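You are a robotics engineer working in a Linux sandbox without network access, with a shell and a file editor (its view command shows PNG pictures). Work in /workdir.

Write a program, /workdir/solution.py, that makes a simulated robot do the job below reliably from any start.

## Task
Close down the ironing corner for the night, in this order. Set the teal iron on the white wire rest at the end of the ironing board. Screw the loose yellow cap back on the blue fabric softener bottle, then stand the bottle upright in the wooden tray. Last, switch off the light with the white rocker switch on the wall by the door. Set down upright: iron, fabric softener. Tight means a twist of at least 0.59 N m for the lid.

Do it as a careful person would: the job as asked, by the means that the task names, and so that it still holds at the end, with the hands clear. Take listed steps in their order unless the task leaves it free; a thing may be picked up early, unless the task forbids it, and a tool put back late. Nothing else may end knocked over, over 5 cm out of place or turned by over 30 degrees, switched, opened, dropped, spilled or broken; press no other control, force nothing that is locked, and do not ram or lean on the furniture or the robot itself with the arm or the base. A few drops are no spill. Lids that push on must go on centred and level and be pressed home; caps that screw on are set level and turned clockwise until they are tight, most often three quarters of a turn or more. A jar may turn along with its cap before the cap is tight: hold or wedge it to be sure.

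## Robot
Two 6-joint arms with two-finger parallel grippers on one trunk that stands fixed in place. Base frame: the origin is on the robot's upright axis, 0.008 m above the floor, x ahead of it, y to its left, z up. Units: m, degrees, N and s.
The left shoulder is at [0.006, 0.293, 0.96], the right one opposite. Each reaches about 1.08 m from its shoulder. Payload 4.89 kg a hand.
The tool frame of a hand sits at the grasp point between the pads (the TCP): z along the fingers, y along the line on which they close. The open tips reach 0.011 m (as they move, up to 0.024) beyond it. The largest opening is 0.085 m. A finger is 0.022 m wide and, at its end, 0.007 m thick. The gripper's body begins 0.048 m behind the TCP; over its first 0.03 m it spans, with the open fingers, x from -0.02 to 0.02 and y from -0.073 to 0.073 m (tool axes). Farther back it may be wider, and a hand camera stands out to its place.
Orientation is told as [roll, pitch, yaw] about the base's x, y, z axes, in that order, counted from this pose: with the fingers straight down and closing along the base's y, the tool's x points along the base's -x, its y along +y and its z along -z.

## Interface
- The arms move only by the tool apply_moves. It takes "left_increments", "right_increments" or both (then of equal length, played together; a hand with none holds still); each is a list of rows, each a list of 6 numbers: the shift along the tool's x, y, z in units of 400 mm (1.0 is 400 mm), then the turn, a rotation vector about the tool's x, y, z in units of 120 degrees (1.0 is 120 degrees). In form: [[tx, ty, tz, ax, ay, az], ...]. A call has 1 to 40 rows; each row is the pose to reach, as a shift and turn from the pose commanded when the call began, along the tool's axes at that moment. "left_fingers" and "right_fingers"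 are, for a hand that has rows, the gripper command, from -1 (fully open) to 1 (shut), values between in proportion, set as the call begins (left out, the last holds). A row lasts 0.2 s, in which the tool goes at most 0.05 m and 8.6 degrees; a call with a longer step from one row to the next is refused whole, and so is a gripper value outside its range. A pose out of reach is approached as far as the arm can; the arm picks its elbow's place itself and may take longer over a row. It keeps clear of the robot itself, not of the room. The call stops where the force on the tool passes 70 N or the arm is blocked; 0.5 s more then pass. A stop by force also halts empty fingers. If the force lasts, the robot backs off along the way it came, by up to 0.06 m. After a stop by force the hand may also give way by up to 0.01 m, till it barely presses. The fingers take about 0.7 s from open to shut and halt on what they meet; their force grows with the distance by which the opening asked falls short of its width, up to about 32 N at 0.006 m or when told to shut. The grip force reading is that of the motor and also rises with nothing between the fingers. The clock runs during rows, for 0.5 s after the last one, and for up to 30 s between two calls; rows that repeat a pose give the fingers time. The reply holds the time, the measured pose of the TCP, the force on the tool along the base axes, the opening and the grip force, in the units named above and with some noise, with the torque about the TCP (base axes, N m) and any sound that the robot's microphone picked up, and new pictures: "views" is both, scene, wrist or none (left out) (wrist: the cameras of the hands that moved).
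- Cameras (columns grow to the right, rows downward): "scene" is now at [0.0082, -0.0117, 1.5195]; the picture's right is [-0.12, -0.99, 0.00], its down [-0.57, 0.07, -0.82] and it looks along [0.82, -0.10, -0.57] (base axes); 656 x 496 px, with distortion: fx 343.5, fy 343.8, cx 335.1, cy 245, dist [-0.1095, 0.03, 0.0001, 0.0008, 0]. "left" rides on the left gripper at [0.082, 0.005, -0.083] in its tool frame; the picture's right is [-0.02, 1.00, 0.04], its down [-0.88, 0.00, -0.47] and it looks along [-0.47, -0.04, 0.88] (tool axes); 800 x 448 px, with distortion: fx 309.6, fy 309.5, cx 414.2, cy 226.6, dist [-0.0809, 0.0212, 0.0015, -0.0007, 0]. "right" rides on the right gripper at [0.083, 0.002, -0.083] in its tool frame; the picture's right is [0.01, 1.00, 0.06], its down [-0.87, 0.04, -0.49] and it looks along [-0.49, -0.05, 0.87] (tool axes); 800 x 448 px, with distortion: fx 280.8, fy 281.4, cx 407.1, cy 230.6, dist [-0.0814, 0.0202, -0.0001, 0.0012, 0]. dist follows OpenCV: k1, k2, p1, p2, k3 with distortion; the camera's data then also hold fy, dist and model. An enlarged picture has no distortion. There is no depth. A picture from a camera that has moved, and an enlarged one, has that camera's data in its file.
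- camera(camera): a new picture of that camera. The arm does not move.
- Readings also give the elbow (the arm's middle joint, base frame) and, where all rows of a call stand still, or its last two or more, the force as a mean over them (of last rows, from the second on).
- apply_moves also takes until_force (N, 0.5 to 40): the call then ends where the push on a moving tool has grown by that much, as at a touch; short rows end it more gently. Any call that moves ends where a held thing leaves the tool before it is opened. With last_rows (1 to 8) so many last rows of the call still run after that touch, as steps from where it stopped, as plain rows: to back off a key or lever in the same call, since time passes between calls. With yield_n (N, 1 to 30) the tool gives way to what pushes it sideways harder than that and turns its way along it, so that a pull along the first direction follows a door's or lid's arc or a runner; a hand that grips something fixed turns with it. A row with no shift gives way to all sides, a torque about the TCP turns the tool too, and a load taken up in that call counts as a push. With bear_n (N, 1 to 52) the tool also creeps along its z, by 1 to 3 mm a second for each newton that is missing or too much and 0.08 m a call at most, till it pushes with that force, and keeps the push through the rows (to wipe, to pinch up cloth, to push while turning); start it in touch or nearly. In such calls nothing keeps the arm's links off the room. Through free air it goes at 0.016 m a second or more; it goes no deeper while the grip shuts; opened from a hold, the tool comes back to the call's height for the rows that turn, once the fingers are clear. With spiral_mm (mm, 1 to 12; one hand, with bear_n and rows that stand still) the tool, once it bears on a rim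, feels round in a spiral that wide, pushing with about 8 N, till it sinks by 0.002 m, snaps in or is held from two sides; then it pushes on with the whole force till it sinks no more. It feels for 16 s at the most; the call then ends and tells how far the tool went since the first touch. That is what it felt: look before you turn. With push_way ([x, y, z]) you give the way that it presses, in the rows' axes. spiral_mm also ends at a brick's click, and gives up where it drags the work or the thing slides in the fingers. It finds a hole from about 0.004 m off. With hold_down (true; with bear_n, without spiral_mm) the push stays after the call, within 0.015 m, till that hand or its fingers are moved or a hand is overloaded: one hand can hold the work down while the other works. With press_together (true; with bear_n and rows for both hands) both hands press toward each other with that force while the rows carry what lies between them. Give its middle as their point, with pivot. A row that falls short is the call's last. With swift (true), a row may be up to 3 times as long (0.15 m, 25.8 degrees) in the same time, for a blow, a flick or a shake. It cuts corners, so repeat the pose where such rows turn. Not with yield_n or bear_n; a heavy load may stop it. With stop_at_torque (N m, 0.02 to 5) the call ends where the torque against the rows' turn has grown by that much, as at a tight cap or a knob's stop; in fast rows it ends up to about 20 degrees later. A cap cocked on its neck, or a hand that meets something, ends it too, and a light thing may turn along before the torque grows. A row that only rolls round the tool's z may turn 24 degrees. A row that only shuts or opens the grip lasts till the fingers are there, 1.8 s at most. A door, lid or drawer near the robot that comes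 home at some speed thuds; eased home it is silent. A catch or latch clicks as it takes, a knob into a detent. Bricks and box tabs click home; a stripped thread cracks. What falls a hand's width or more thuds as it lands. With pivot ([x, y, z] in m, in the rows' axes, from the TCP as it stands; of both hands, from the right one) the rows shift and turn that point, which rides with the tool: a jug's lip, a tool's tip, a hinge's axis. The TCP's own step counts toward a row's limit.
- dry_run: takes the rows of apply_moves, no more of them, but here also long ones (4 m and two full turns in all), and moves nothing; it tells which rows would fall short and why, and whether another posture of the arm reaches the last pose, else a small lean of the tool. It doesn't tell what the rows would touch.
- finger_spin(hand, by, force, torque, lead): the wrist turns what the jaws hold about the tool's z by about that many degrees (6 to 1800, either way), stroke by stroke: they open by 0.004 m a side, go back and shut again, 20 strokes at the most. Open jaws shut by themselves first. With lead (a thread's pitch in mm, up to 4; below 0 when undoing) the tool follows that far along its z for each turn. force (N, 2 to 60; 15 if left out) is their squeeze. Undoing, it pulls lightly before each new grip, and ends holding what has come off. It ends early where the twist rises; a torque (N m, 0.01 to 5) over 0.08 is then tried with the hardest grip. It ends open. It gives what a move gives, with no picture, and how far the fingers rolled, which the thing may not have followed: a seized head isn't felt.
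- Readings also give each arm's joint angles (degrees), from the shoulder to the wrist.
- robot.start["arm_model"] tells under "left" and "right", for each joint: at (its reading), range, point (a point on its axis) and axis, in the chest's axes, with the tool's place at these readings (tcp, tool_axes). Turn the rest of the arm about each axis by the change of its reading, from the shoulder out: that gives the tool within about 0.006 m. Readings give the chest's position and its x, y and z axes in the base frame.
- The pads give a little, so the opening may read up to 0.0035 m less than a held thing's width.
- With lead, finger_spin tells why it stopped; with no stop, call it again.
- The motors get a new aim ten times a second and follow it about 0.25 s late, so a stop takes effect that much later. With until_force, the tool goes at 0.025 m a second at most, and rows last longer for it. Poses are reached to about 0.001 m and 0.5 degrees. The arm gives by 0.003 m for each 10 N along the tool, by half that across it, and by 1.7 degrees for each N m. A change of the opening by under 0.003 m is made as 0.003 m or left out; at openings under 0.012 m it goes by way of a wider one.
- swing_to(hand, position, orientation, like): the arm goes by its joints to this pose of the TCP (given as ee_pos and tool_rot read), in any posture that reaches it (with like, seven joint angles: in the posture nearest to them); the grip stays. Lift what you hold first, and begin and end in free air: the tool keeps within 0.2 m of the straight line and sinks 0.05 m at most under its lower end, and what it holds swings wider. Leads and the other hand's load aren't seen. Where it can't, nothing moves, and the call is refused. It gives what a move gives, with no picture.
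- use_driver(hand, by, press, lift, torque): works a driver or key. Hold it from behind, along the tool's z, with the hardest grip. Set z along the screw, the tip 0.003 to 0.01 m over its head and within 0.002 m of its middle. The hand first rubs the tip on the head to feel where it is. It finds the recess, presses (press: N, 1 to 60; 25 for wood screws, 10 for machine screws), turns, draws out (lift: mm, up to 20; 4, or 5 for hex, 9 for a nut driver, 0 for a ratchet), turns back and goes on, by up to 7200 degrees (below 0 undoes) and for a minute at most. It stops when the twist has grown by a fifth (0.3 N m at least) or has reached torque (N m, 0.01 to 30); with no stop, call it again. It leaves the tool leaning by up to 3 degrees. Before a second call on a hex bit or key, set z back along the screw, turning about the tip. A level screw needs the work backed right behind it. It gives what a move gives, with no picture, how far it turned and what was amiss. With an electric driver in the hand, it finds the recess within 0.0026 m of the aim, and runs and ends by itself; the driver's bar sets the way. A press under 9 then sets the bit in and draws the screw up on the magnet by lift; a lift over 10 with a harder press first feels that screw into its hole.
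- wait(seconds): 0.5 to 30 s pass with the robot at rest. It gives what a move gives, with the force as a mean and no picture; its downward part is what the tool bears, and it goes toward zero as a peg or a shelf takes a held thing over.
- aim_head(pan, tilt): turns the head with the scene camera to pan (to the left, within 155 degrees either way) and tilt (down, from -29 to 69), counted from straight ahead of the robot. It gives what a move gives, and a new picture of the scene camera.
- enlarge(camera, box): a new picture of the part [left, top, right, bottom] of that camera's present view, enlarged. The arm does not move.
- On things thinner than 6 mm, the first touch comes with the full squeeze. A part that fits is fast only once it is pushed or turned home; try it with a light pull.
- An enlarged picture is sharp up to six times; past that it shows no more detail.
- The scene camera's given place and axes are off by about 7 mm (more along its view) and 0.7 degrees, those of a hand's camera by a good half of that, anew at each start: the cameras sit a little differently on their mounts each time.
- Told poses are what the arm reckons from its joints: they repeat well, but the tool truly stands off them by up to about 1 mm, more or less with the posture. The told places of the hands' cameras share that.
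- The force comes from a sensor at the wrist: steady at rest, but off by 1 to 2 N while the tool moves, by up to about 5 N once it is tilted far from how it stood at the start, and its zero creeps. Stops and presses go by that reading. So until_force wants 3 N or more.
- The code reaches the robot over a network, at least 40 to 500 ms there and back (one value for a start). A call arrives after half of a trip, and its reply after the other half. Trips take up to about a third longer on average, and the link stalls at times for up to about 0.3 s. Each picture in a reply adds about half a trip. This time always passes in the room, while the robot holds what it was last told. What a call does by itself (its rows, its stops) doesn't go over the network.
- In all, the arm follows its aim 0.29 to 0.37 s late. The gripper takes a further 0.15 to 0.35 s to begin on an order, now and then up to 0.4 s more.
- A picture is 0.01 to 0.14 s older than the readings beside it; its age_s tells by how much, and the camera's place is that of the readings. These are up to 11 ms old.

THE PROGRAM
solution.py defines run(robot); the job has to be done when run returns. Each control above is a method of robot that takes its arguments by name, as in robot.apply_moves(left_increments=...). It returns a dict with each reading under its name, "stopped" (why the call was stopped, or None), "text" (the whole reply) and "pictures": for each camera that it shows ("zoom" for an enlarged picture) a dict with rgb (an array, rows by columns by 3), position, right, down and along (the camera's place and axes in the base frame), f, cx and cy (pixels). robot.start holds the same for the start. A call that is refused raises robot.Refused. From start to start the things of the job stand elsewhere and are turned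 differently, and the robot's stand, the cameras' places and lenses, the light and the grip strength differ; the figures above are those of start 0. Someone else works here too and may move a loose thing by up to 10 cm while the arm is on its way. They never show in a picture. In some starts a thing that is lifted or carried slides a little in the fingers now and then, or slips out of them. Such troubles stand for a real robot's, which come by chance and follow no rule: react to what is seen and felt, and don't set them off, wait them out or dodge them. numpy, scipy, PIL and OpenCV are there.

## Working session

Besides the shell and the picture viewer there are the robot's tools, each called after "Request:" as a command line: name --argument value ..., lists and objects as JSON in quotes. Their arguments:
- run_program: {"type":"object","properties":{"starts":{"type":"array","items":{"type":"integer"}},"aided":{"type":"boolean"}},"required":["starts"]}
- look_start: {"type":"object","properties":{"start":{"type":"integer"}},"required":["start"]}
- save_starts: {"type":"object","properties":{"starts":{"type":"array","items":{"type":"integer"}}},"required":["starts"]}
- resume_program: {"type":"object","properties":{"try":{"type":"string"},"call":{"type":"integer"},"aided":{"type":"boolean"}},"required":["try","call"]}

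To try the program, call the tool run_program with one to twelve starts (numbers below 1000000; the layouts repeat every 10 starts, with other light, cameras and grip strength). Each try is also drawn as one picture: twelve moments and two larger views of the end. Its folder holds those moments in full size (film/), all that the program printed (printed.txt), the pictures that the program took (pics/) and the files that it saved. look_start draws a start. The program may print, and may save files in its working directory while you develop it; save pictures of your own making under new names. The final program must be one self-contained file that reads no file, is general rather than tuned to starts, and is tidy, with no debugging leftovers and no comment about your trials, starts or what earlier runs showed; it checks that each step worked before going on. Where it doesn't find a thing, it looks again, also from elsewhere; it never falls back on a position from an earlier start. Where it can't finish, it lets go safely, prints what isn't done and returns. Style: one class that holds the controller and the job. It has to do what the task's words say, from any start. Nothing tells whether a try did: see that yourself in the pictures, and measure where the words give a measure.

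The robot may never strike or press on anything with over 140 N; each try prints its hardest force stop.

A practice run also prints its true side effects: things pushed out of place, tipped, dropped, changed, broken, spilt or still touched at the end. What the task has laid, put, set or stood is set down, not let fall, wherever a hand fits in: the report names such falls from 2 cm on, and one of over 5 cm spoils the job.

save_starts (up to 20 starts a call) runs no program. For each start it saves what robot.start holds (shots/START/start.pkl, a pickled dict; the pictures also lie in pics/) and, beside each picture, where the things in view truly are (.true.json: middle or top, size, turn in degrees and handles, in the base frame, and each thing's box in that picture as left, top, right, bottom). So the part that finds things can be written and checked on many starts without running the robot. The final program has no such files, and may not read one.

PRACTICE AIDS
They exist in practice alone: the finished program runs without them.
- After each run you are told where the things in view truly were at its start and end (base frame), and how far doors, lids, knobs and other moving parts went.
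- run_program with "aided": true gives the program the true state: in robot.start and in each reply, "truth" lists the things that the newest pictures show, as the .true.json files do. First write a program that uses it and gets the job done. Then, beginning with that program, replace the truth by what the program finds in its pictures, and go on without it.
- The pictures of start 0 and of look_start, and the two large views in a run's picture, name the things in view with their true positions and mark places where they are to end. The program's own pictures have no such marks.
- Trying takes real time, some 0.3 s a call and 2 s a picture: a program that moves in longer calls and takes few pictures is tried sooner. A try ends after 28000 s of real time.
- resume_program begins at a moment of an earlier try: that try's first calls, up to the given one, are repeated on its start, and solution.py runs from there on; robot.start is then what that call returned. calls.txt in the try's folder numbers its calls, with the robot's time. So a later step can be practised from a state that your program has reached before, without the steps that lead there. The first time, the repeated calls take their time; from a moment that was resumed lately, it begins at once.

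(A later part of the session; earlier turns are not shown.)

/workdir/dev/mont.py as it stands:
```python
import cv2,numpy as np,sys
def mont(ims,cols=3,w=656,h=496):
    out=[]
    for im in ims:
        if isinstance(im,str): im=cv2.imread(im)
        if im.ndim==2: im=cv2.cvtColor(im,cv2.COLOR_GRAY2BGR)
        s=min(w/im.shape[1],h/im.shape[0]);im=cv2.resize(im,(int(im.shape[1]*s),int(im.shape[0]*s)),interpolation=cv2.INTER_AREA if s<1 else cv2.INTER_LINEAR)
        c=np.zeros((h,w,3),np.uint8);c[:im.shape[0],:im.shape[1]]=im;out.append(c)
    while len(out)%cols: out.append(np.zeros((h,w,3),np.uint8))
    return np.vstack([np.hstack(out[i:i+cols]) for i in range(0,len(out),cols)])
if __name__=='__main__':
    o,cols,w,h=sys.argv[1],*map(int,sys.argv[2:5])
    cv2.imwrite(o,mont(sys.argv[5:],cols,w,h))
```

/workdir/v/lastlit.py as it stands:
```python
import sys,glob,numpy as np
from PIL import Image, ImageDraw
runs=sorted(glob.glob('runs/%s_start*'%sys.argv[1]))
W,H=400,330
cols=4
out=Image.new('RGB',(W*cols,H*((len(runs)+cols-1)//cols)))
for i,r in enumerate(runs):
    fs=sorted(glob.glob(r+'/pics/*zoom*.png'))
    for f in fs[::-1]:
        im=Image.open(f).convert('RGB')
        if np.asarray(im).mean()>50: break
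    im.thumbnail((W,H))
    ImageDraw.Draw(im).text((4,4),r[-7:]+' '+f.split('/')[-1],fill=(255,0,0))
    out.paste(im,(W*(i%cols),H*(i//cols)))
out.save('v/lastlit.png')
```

```bash
cd /workdir && python3 v/lastlit.py 040; for r in runs/038_* runs/040_*; do echo $r spins $(grep -c "finger_spin" $r/calls.txt) pics $(ls $r/pics/*.png | wc -l) $(cmp $r/solution.py solution.py && echo same); done
```

```text
runs/038_start400004 spins 1 pics 70 same
runs/038_start77 spins 1 pics 70 same
runs/038_start8484 spins 1 pics 70 same
runs/040_start82 spins 1 pics 70 same
runs/040_start83 spins 1 pics 70 same
runs/040_start84 spins 1 pics 75 same
runs/040_start85 spins 1 pics 70 same
runs/040_start86 spins 1 pics 70 same
runs/040_start87 spins 1 pics 70 same
runs/040_start88 spins 1 pics 70 same
runs/040_start89 spins 1 pics 70 same
runs/040_start90 spins 1 pics 70 same
runs/040_start91 spins 1 pics 70 same
runs/040_start92 spins 1 pics 70 same
runs/040_start93 spins 1 pics 70 same
```

View /workdir/v/lastlit.png

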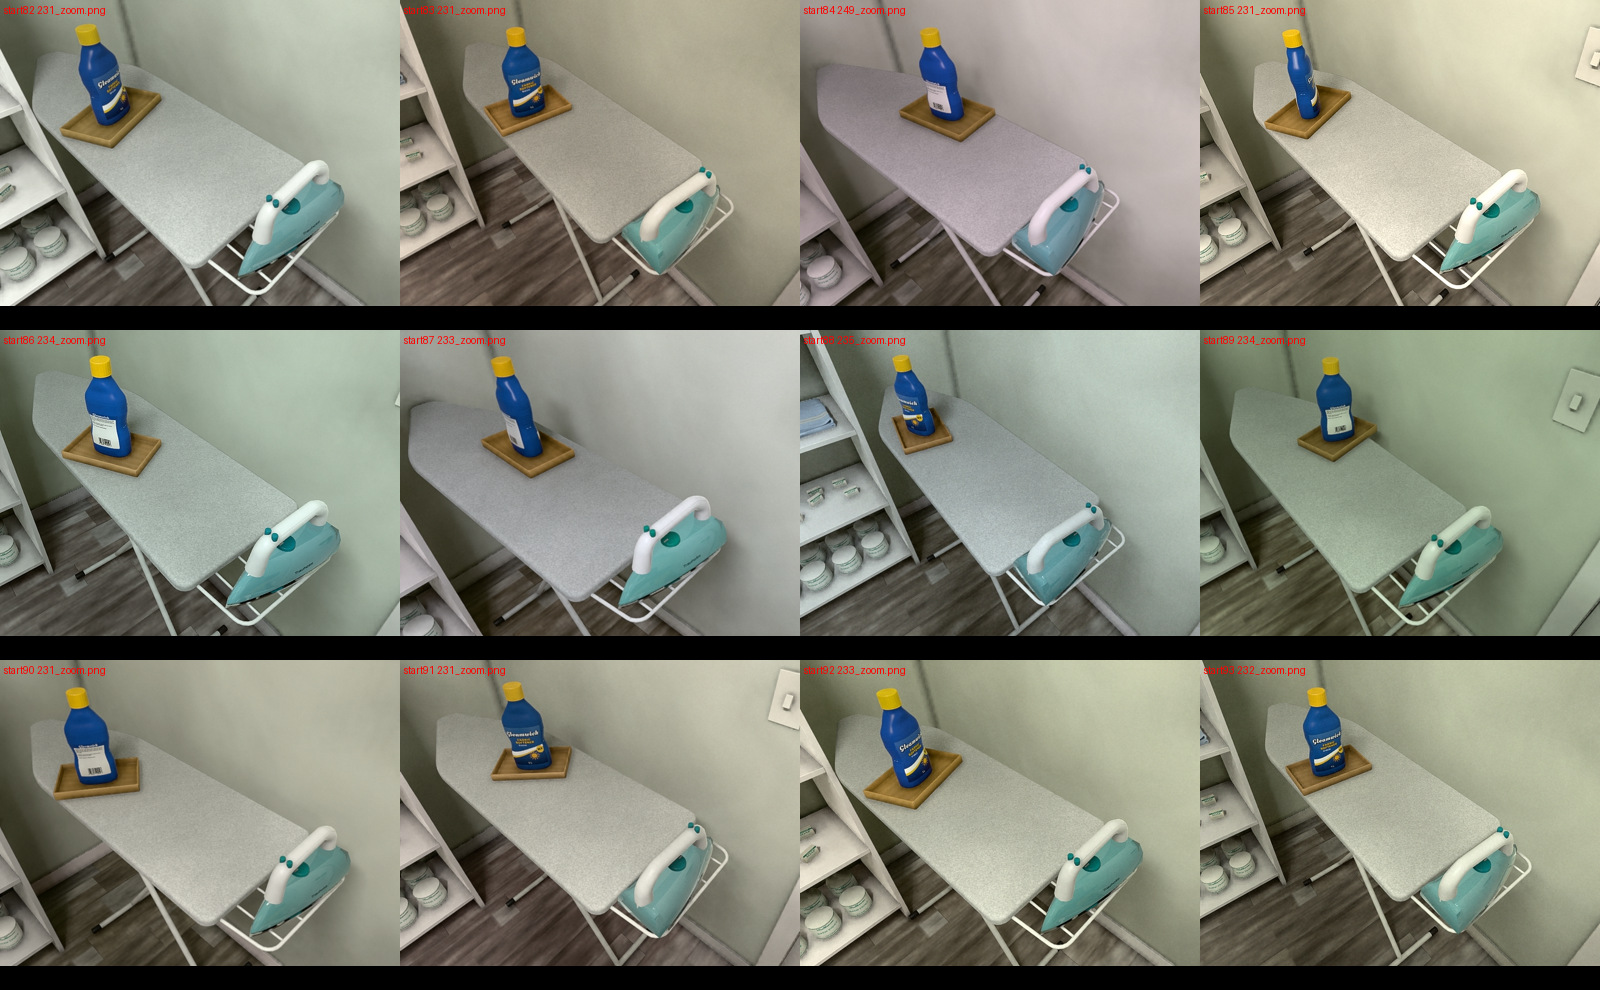

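Request:
run_program --starts '[5104,62315,730026,1847,95558,360099,47210,812341,2592,580463,19994,704448]'

```text
start 5104: the program ran to its end; ended at 446 s after 216 calls; force stops 0; side effects: none; picture: runs/041_start5104/film.png
truly, at the start (base frame, m): iron middle [0.754, 0.028, 0.947], turned -146.0 degrees; ironing board iron rest top [0.541, -0.058, 0.853], turned 50.0 degrees; fabric softener middle [0.761, 0.4, 1.003], turned 7.0 degrees; guest amenity tray top [0.946, 0.3, 0.878], turned 58.0 degrees; laundry light switch middle [0.655, -0.387, 1.193], turned to 12.0 degrees (shut -12.0, open 12.0)
truly, at the end (base frame, m): iron middle [0.535, -0.064, 0.929], turned 140.0 degrees; fabric softener middle [0.947, 0.299, 1.009], turned 62.0 degrees; guest amenity tray top [0.946, 0.3, 0.878], turned 58.0 degrees; laundry light switch middle [0.655, -0.387, 1.192], turned to -12.0 degrees (shut -12.0, open 12.0)
truly, parts that move: laundry light switch turns from -12 (shut) to 12 (open) degrees: 12 at the start, -12 to 12 on the way, -12 at the end; iron heat dial turns from 0 (shut) to 270 (open) degrees: 0 at the start, 0 to 0 on the way, 0 at the end; laundry door knob turns from 0 (shut) to 50 (open) degrees: -0 at the start, -0 to -0 on the way, -0 at the end
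The ironing corner is closed down.

start 62315: the program ran to its end; ended at 399 s after 211 calls; force stops 0; side effects: none; picture: runs/041_start62315/film.png
truly, at the start (base frame, m): iron middle [0.583, -0.01, 0.95], turned -36.0 degrees; ironing board iron rest top [0.482, -0.126, 0.856], turned 43.0 degrees; fabric softener middle [0.799, -0.041, 1.006], turned 38.0 degrees; guest amenity tray top [0.961, 0.38, 0.881], turned -21.0 degrees; laundry light switch middle [0.667, -0.36, 1.196], turned to 12.0 degrees (shut -12.0, open 12.0)
truly, at the end (base frame, m): iron middle [0.473, -0.131, 0.932], turned -47.0 degrees; fabric softener middle [0.965, 0.379, 1.012], turned 8.0 degrees; guest amenity tray top [0.961, 0.38, 0.881], turned -21.0 degrees; laundry light switch middle [0.667, -0.36, 1.195], turned to -12.0 degrees (shut -12.0, open 12.0)
truly, parts that move: laundry light switch turns from -12 (shut) to 12 (open) degrees: 12 at the start, -12 to 12 on the way, -12 at the end; iron heat dial turns from 0 (shut) to 270 (open) degrees: 0 at the start, 0 to 0 on the way, 0 at the end; laundry door knob turns from 0 (shut) to 50 (open) degrees: -0 at the start, -0 to -0 on the way, -0 at the end
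The ironing corner is closed down.

start 730026: the program ran to its end; ended at 450 s after 238 calls; force stops 0; side effects: none; picture: runs/041_start730026/film.png
truly, at the start (base frame, m): iron middle [0.613, -0.069, 0.964], turned -37.0 degrees; ironing board iron rest top [0.484, -0.181, 0.87], turned 39.0 degrees; fabric softener middle [0.738, 0.008, 1.02], turned -16.0 degrees; guest amenity tray top [0.863, 0.212, 0.894], turned -111.0 degrees; laundry light switch middle [0.644, -0.435, 1.21], turned to 12.0 degrees (shut -12.0, open 12.0)
truly, at the end (base frame, m): iron middle [0.477, -0.184, 0.946], turned -50.0 degrees; fabric softener middle [0.866, 0.213, 1.026], turned 72.0 degrees; guest amenity tray top [0.863, 0.212, 0.894], turned -111.0 degrees; laundry light switch middle [0.644, -0.435, 1.209], turned to -12.0 degrees (shut -12.0, open 12.0)
truly, parts that move: laundry light switch turns from -12 (shut) to 12 (open) degrees: 12 at the start, -12 to 12 on the way, -12 at the end; iron heat dial turns from 0 (shut) to 270 (open) degrees: 0 at the start, 0 to 0 on the way, 0 at the end; laundry door knob turns from 0 (shut) to 50 (open) degrees: -0 at the start, -0 to -0 on the way, -0 at the end
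Trying to screw the cap on the bottle: the bottle no longer hangs in the fingers.
The ironing corner is closed down.

start 1847: the program ran to its end; ended at 377 s after 210 calls; force stops 0; side effects: none; picture: runs/041_start1847/film.png
truly, at the start (base frame, m): iron middle [0.695, 0.196, 0.957], turned -41.0 degrees; ironing board iron rest top [0.576, 0.057, 0.863], turned 51.0 degrees; fabric softener middle [0.805, 0.251, 1.013], turned 130.0 degrees; guest amenity tray top [1.007, 0.489, 0.888], turned -130.0 degrees; laundry light switch middle [0.671, -0.297, 1.203], turned to 12.0 degrees (shut -12.0, open 12.0)
truly, at the end (base frame, m): iron middle [0.568, 0.052, 0.939], turned -40.0 degrees; fabric softener middle [0.988, 0.462, 1.019], turned 53.0 degrees; laundry light switch middle [0.671, -0.297, 1.202], turned to -12.0 degrees (shut -12.0, open 12.0)
truly, parts that move: laundry light switch turns from -12 (shut) to 12 (open) degrees: 12 at the start, -12 to 12 on the way, -12 at the end; iron heat dial turns from 0 (shut) to 270 (open) degrees: 0 at the start, 0 to 0 on the way, 0 at the end; laundry door knob turns from 0 (shut) to 50 (open) degrees: -0 at the start, -0 to -0 on the way, -0 at the end
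The ironing corner is closed down.

start 95558: the program ran to its end; ended at 476 s after 213 calls; force stops 0; side effects: none; picture: runs/041_start95558/film.png
truly, at the start (base frame, m): iron middle [0.612, 0.003, 0.955], turned 93.0 degrees; ironing board iron rest top [0.459, -0.072, 0.86], turned 41.0 degrees; fabric softener middle [0.818, 0.186, 1.011], turned -32.0 degrees; guest amenity tray top [0.963, 0.447, 0.885], turned -150.0 degrees; laundry light switch middle [0.583, -0.402, 1.201], turned to 12.0 degrees (shut -12.0, open 12.0)
truly, at the end (base frame, m): iron middle [0.452, -0.077, 0.937], turned 131.0 degrees; fabric softener middle [0.973, 0.445, 1.017], turned -117.0 degrees; guest amenity tray top [0.963, 0.447, 0.885], turned -150.0 degrees; laundry light switch middle [0.583, -0.402, 1.2], turned to -12.0 degrees (shut -12.0, open 12.0)
truly, parts that move: laundry light switch turns from -12 (shut) to 12 (open) degrees: 12 at the start, -12 to 12 on the way, -12 at the end; iron heat dial turns from 0 (shut) to 270 (open) degrees: 0 at the start, 0 to 0 on the way, 0 at the end; laundry door knob turns from 0 (shut) to 50 (open) degrees: -0 at the start, -0 to -0 on the way, -0 at the end
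The ironing corner is closed down.

start 360099: the program ran to its end; ended at 400 s after 211 calls; force stops 0; side effects: none; picture: runs/041_start360099/film.png
truly, at the start (base frame, m): iron middle [0.579, -0.009, 0.96], turned -61.0 degrees; ironing board iron rest top [0.432, -0.124, 0.865], turned 40.0 degrees; fabric softener middle [0.719, 0.032, 1.015], turned -34.0 degrees; guest amenity tray top [0.943, 0.169, 0.89], turned 144.0 degrees; laundry light switch middle [0.59, -0.38, 1.205], turned to 12.0 degrees (shut -12.0, open 12.0)
truly, at the end (base frame, m): iron middle [0.424, -0.127, 0.941], turned -50.0 degrees; fabric softener middle [0.95, 0.17, 1.022], turned 111.0 degrees; guest amenity tray top [0.943, 0.169, 0.89], turned 144.0 degrees; laundry light switch middle [0.59, -0.38, 1.204], turned to -12.0 degrees (shut -12.0, open 12.0)
truly, parts that move: laundry light switch turns from -12 (shut) to 12 (open) degrees: 12 at the start, -12 to 12 on the way, -12 at the end; iron heat dial turns from 0 (shut) to 270 (open) degrees: 0 at the start, 0 to 0 on the way, 0 at the end; laundry door knob turns from 0 (shut) to 50 (open) degrees: -0 at the start, -0 to -0 on the way, -0 at the end
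The ironing corner is closed down.

start 47210: the program ran to its end; ended at 520 s after 253 calls; force stops 0; side effects: none; picture: runs/041_start47210/film.png
truly, at the start (base frame, m): iron middle [0.698, -0.072, 0.947], turned -40.0 degrees; ironing board iron rest top [0.532, -0.136, 0.853], turned 46.0 degrees; fabric softener middle [0.863, 0.174, 1.003], turned 129.0 degrees; guest amenity tray top [0.949, 0.38, 0.878], turned -80.0 degrees; laundry light switch middle [0.615, -0.386, 1.193], turned to 12.0 degrees (shut -12.0, open 12.0)
truly, at the end (base frame, m): iron middle [0.524, -0.142, 0.929], turned -44.0 degrees; fabric softener middle [0.948, 0.379, 1.009], turned 101.0 degrees; guest amenity tray top [0.949, 0.38, 0.878], turned -80.0 degrees; laundry light switch middle [0.615, -0.386, 1.192], turned to -12.0 degrees (shut -12.0, open 12.0)
truly, parts that move: laundry light switch turns from -12 (shut) to 12 (open) degrees: 12 at the start, -12 to 12 on the way, -12 at the end; iron heat dial turns from 0 (shut) to 270 (open) degrees: 0 at the start, 0 to 0 on the way, 0 at the end; laundry door knob turns from 0 (shut) to 50 (open) degrees: -0 at the start, -0 to -0 on the way, -0 at the end
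Trying to stand the bottle in the tray: the bottle no longer hangs in the fingers.
The ironing corner is closed down.

start 812341: the program ran to its end; ended at 365 s after 206 calls; force stops 0; side effects: none; picture: runs/041_start812341/film.png
truly, at the start (base frame, m): iron middle [0.498, 0.057, 0.959], turned 125.0 degrees; ironing board iron rest top [0.457, -0.053, 0.864], turned 50.0 degrees; fabric softener middle [0.747, 0.155, 1.015], turned -140.0 degrees; guest amenity tray top [0.871, 0.388, 0.889], turned -87.0 degrees; laundry light switch middle [0.654, -0.28, 1.205], turned to 12.0 degrees (shut -12.0, open 12.0); iron heat dial middle [0.489, 0.069, 0.962], turned to 0.0 degrees (shut 0.0, open 270.0)
truly, at the end (base frame, m): iron middle [0.451, -0.057, 0.941], turned 139.0 degrees; fabric softener middle [0.869, 0.385, 1.02], turned -87.0 degrees; guest amenity tray top [0.871, 0.388, 0.889], turned -87.0 degrees; laundry light switch middle [0.654, -0.28, 1.204], turned to -12.0 degrees (shut -12.0, open 12.0)
truly, parts that move: laundry light switch turns from -12 (shut) to 12 (open) degrees: 12 at the start, -12 to 12 on the way, -12 at the end; iron heat dial turns from 0 (shut) to 270 (open) degrees: 0 at the start, 0 to 0 on the way, 0 at the end; laundry door knob turns from 0 (shut) to 50 (open) degrees: -0 at the start, -0 to -0 on the way, -0 at the end
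The ironing corner is closed down.

start 2592: the program ran to its end; ended at 518 s after 239 calls; force stops 0; side effects: none; picture: runs/041_start2592/film.png
truly, at the start (base frame, m): iron middle [0.524, 0.119, 0.955], turned -57.0 degrees; ironing board iron rest top [0.461, -0.038, 0.861], turned 48.0 degrees; fabric softener middle [0.707, 0.156, 1.011], turned -75.0 degrees; guest amenity tray top [0.842, 0.442, 0.886], turned -18.0 degrees; laundry light switch middle [0.663, -0.382, 1.201], turned to 12.0 degrees (shut -12.0, open 12.0); iron heat dial middle [0.532, 0.107, 0.959], turned to 0.0 degrees (shut 0.0, open 270.0)
truly, at the end (base frame, m): iron middle [0.454, -0.042, 0.937], turned -42.0 degrees; fabric softener middle [0.844, 0.443, 1.018], turned -19.0 degrees; guest amenity tray top [0.842, 0.442, 0.886], turned -18.0 degrees; laundry light switch middle [0.663, -0.382, 1.2], turned to -12.0 degrees (shut -12.0, open 12.0)
truly, parts that move: laundry light switch turns from -12 (shut) to 12 (open) degrees: 12 at the start, -12 to 12 on the way, -12 at the end; iron heat dial turns from 0 (shut) to 270 (open) degrees: 0 at the start, 0 to 0 on the way, 0 at the end; laundry door knob turns from 0 (shut) to 50 (open) degrees: -0 at the start, -0 to -0 on the way, -0 at the end
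Trying to screw the cap on the bottle: the bottle no longer hangs in the fingers.
The ironing corner is closed down.

start 580463: the program ran to its end; ended at 492 s after 211 calls; force stops 0; side effects: none; picture: runs/041_start580463/film.png
truly, at the start (base frame, m): iron middle [0.539, -0.089, 0.96], turned 134.0 degrees; ironing board iron rest top [0.453, -0.193, 0.866], turned 39.0 degrees; fabric softener middle [0.719, 0.009, 1.016], turned -138.0 degrees; guest amenity tray top [0.859, 0.22, 0.891], turned -55.0 degrees; laundry light switch middle [0.585, -0.469, 1.206], turned to 12.0 degrees (shut -12.0, open 12.0); iron heat dial middle [0.529, -0.079, 0.964], turned to 0.0 degrees (shut 0.0, open 270.0)
truly, at the end (base frame, m): iron middle [0.446, -0.198, 0.942], turned 129.0 degrees; fabric softener middle [0.863, 0.216, 1.022], turned -57.0 degrees; guest amenity tray top [0.858, 0.22, 0.891], turned -55.0 degrees; laundry light switch middle [0.585, -0.469, 1.205], turned to -12.0 degrees (shut -12.0, open 12.0)
truly, parts that move: laundry light switch turns from -12 (shut) to 12 (open) degrees: 12 at the start, -12 to 12 on the way, -12 at the end; iron heat dial turns from 0 (shut) to 270 (open) degrees: 0 at the start, 0 to 0 on the way, 0 at the end; laundry door knob turns from 0 (shut) to 50 (open) degrees: -0 at the start, -0 to -0 on the way, -0 at the end
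The ironing corner is closed down.

start 19994: the program ran to its end; ended at 563 s after 280 calls; force stops 0; side effects: none; picture: runs/041_start19994/film.png
truly, at the start (base frame, m): iron middle [0.754, 0.028, 0.947], turned -146.0 degrees; ironing board iron rest top [0.541, -0.058, 0.853], turned 50.0 degrees; fabric softener middle [0.761, 0.4, 1.003], turned 7.0 degrees; guest amenity tray top [0.946, 0.3, 0.878], turned 58.0 degrees; laundry light switch middle [0.655, -0.387, 1.193], turned to 12.0 degrees (shut -12.0, open 12.0)
truly, at the end (base frame, m): iron middle [0.536, -0.063, 0.929], turned 140.0 degrees; fabric softener middle [0.946, 0.3, 1.009], turned 62.0 degrees; guest amenity tray top [0.946, 0.3, 0.878], turned 58.0 degrees; laundry light switch middle [0.655, -0.387, 1.192], turned to -12.0 degrees (shut -12.0, open 12.0)
truly, parts that move: laundry light switch turns from -12 (shut) to 12 (open) degrees: 12 at the start, -12 to 12 on the way, -12 at the end; iron heat dial turns from 0 (shut) to 270 (open) degrees: 0 at the start, 0 to 0 on the way, 0 at the end; laundry door knob turns from 0 (shut) to 50 (open) degrees: -0 at the start, -0 to -0 on the way, -0 at the end
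Trying to set the iron on the wire rest: the iron no longer hangs in the fingers.
The ironing corner is closed down.

start 704448: the program ran to its end; ended at 400 s after 212 calls; force stops 0; side effects: none; picture: runs/041_start704448/film.png
truly, at the start (base frame, m): iron middle [0.612, 0.003, 0.955], turned 93.0 degrees; ironing board iron rest top [0.459, -0.072, 0.86], turned 41.0 degrees; fabric softener middle [0.818, 0.186, 1.011], turned -32.0 degrees; guest amenity tray top [0.963, 0.447, 0.885], turned -150.0 degrees; laundry light switch middle [0.583, -0.402, 1.201], turned to 12.0 degrees (shut -12.0, open 12.0)
truly, at the end (base frame, m): iron middle [0.453, -0.077, 0.937], turned 131.0 degrees; fabric softener middle [0.964, 0.447, 1.017], turned -118.0 degrees; guest amenity tray top [0.963, 0.447, 0.885], turned -150.0 degrees; laundry light switch middle [0.583, -0.402, 1.2], turned to -12.0 degrees (shut -12.0, open 12.0)
truly, parts that move: laundry light switch turns from -12 (shut) to 12 (open) degrees: 12 at the start, -12 to 12 on the way, -12 at the end; iron heat dial turns from 0 (shut) to 270 (open) degrees: 0 at the start, 0 to 0 on the way, 0 at the end; laundry door knob turns from 0 (shut) to 50 (open) degrees: -0 at the start, -0 to -0 on the way, -0 at the end
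The ironing corner is closed down.
```

```bash
cd /workdir && python3 v/lastlit.py 041; for r in runs/041_*; do echo $r spins $(grep -c "finger_spin" $r/calls.txt) pics $(ls $r/pics/*.png | wc -l) $(cmp $r/solution.py solution.py && echo same); done; ls runs/041_start19994/pics/*.png | xargs -n1 basename | tr '\n' ' '; python3 dev/mont.py v/m.png 6 320 230 $(ls runs/041_start19994/pics/*.png | sed -n 17,52p)
```

```text
runs/041_start1847 spins 1 pics 70 same
runs/041_start19994 spins 1 pics 88 same
runs/041_start2592 spins 1 pics 79 same
runs/041_start360099 spins 1 pics 70 same
runs/041_start47210 spins 1 pics 84 same
runs/041_start5104 spins 1 pics 70 same
runs/041_start580463 spins 1 pics 70 same
runs/041_start62315 spins 1 pics 70 same
runs/041_start704448 spins 1 pics 70 same
runs/041_start730026 spins 1 pics 79 same
runs/041_start812341 spins 1 pics 70 same
runs/041_start95558 spins 1 pics 70 same
000_left.png 000_right.png 000_scene.png 004_left.png 009_left.png 013_left.png 019_left.png 022_left.png 026_right.png 030_right.png 035_right.png 040_right.png 044_right.png 045_scene.png 046_zoom.png 048_zoom.png 049_zoom.png 054_left.png 055_zoom.png 059_left.png 060_zoom.png 064_left.png 065_zoom.png 083_zoom.png 084_zoom.png 090_left.png 091_zoom.png 095_left.png 096_zoom.png 098_zoom.png 104_left.png 110_left.png 117_left.png 122_left.png 123_scene.png 128_left.png 130_zoom.png 133_left.png 134_zoom.png 138_left.png 139_zoom.png 148_left.png 149_zoom.png 158_left.png 159_zoom.png 163_zoom.png 164_zoom.png 165_zoom.png 171_left.png 172_zoom.png 175_left.png 176_zoom.png 180_left.png 181_zoom.png 194_left.png 195_zoom.png 203_left.png 204_zoom.png 212_right.png 213_zoom.png 217_right.png 218_zoom.png 221_right.png 222_zoom.png 227_left.png 233_left.png 241_left.png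 242_zoom.png 245_left.png 246_zoom.png 249_left.png 250_zoom.png 271_zoom.png 272_zoom.png 273_zoom.png 279_left.png 280_zoom.png 283_left.png 284_zoom.png 287_left.png 288_zoom.png 297_left.png 298_zoom.png 304_left.png 305_zoom.png 309_zoom.png 310_zoom.png 319_zoom.png 
```

View /workdir/v/lastlit.png

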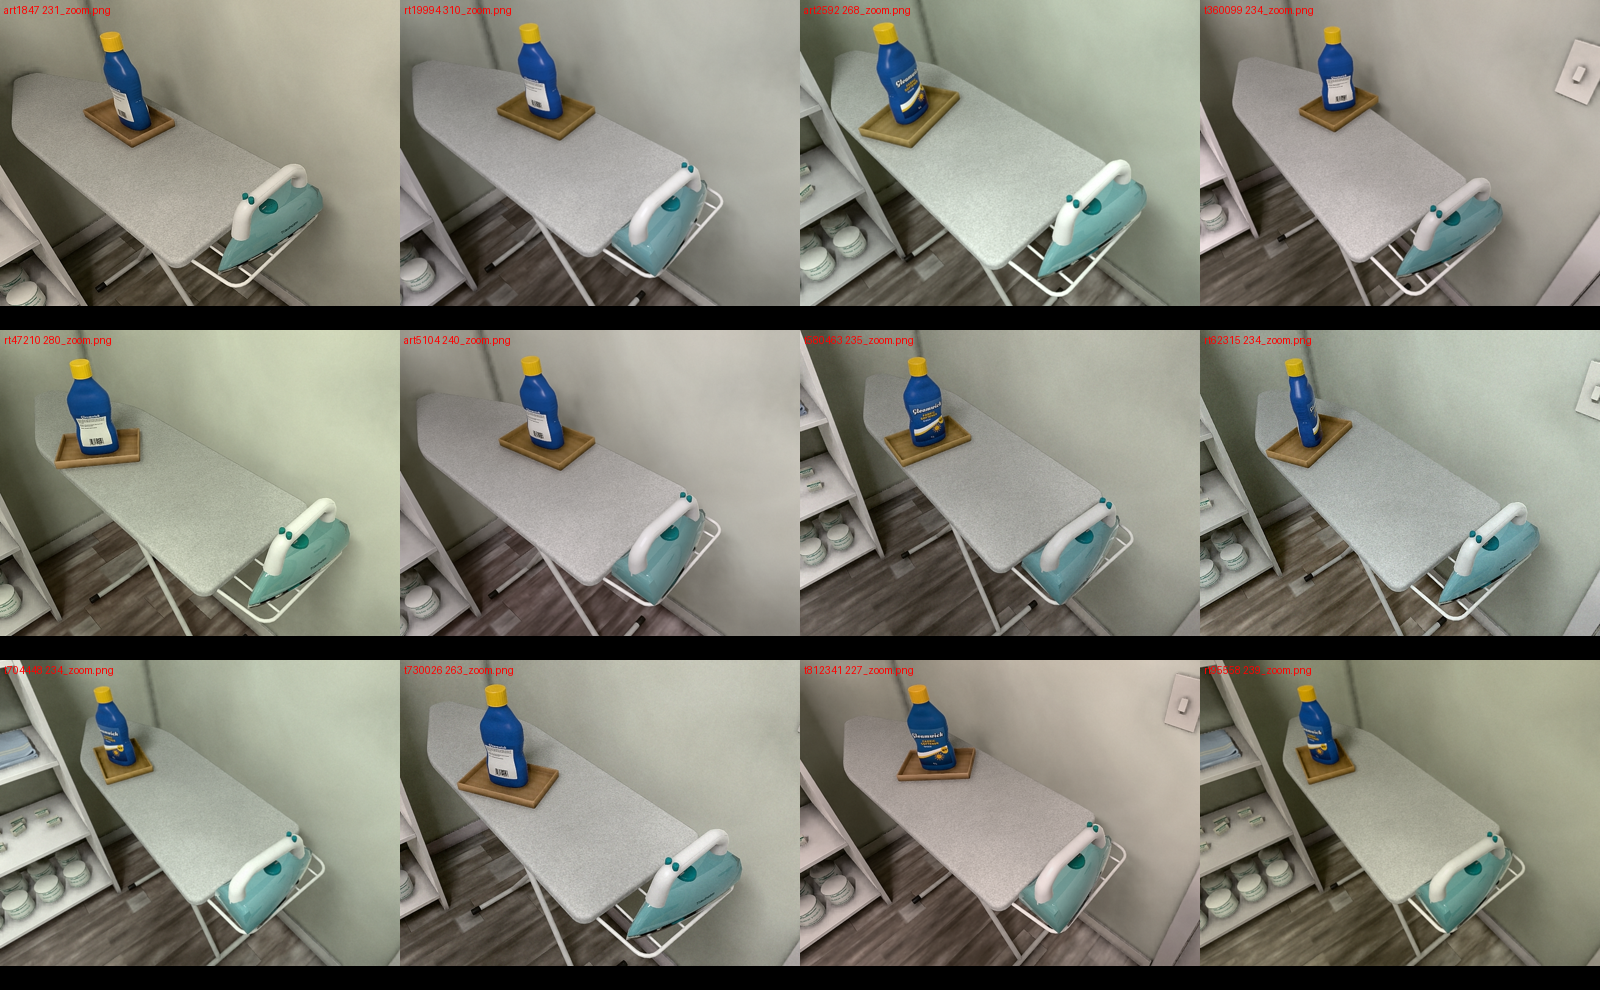

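View /workdir/v/m.png

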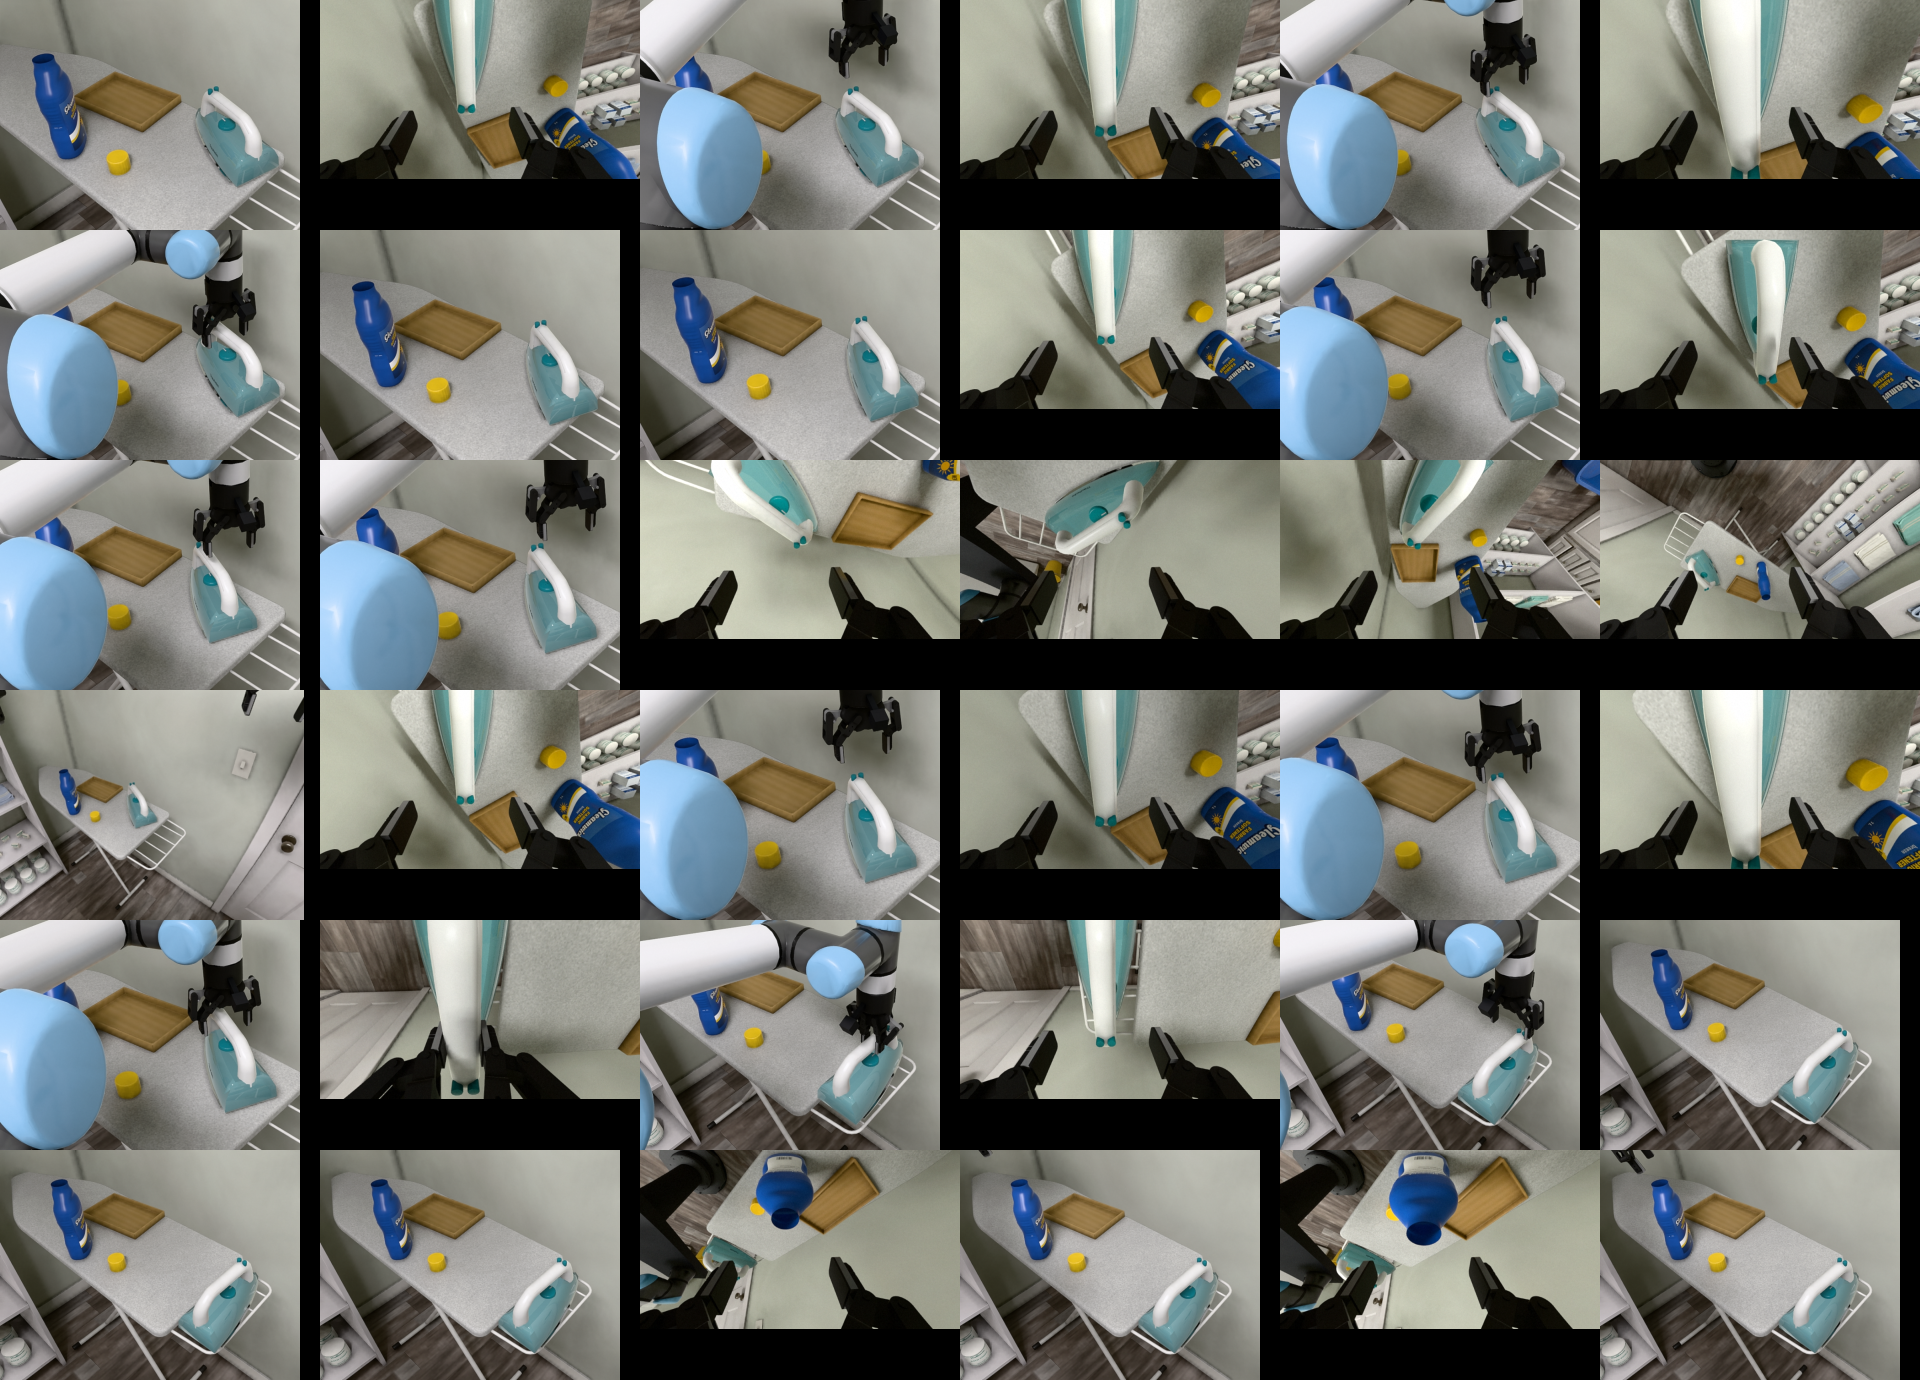

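```bash
cd /workdir && for r in runs/038_* runs/040_* runs/041_*; do cmp -s $r/solution.py solution.py && echo same || echo DIFFERENT $r; done | sort | uniq -c; cat runs/038_*/printed.txt runs/040_*/printed.txt runs/041_*/printed.txt | sort | uniq -c; python3 -m py_compile solution.py && echo compiles; grep -n -E "open\(|pickle|imwrite|imread|truth|debug|sleep|TODO" solution.py; grep -c "^class " solution.py; grep -n "print(" solution.py
```

```text
     27 same
     27 The ironing corner is closed down.
      2 Trying to screw the cap on the bottle: the bottle no longer hangs in the fingers.
      1 Trying to set the iron on the wire rest: the iron no longer hangs in the fingers.
      1 Trying to stand the bottle in the tray: the bottle no longer hangs in the fingers.
compiles
1
1026:            print(f"Trying to {words}: {trouble}.")
1277:                print("Not done: " + "; ".join(words for words, _ in steps) + ".")
1281:        print("The ironing corner is closed down.")
```

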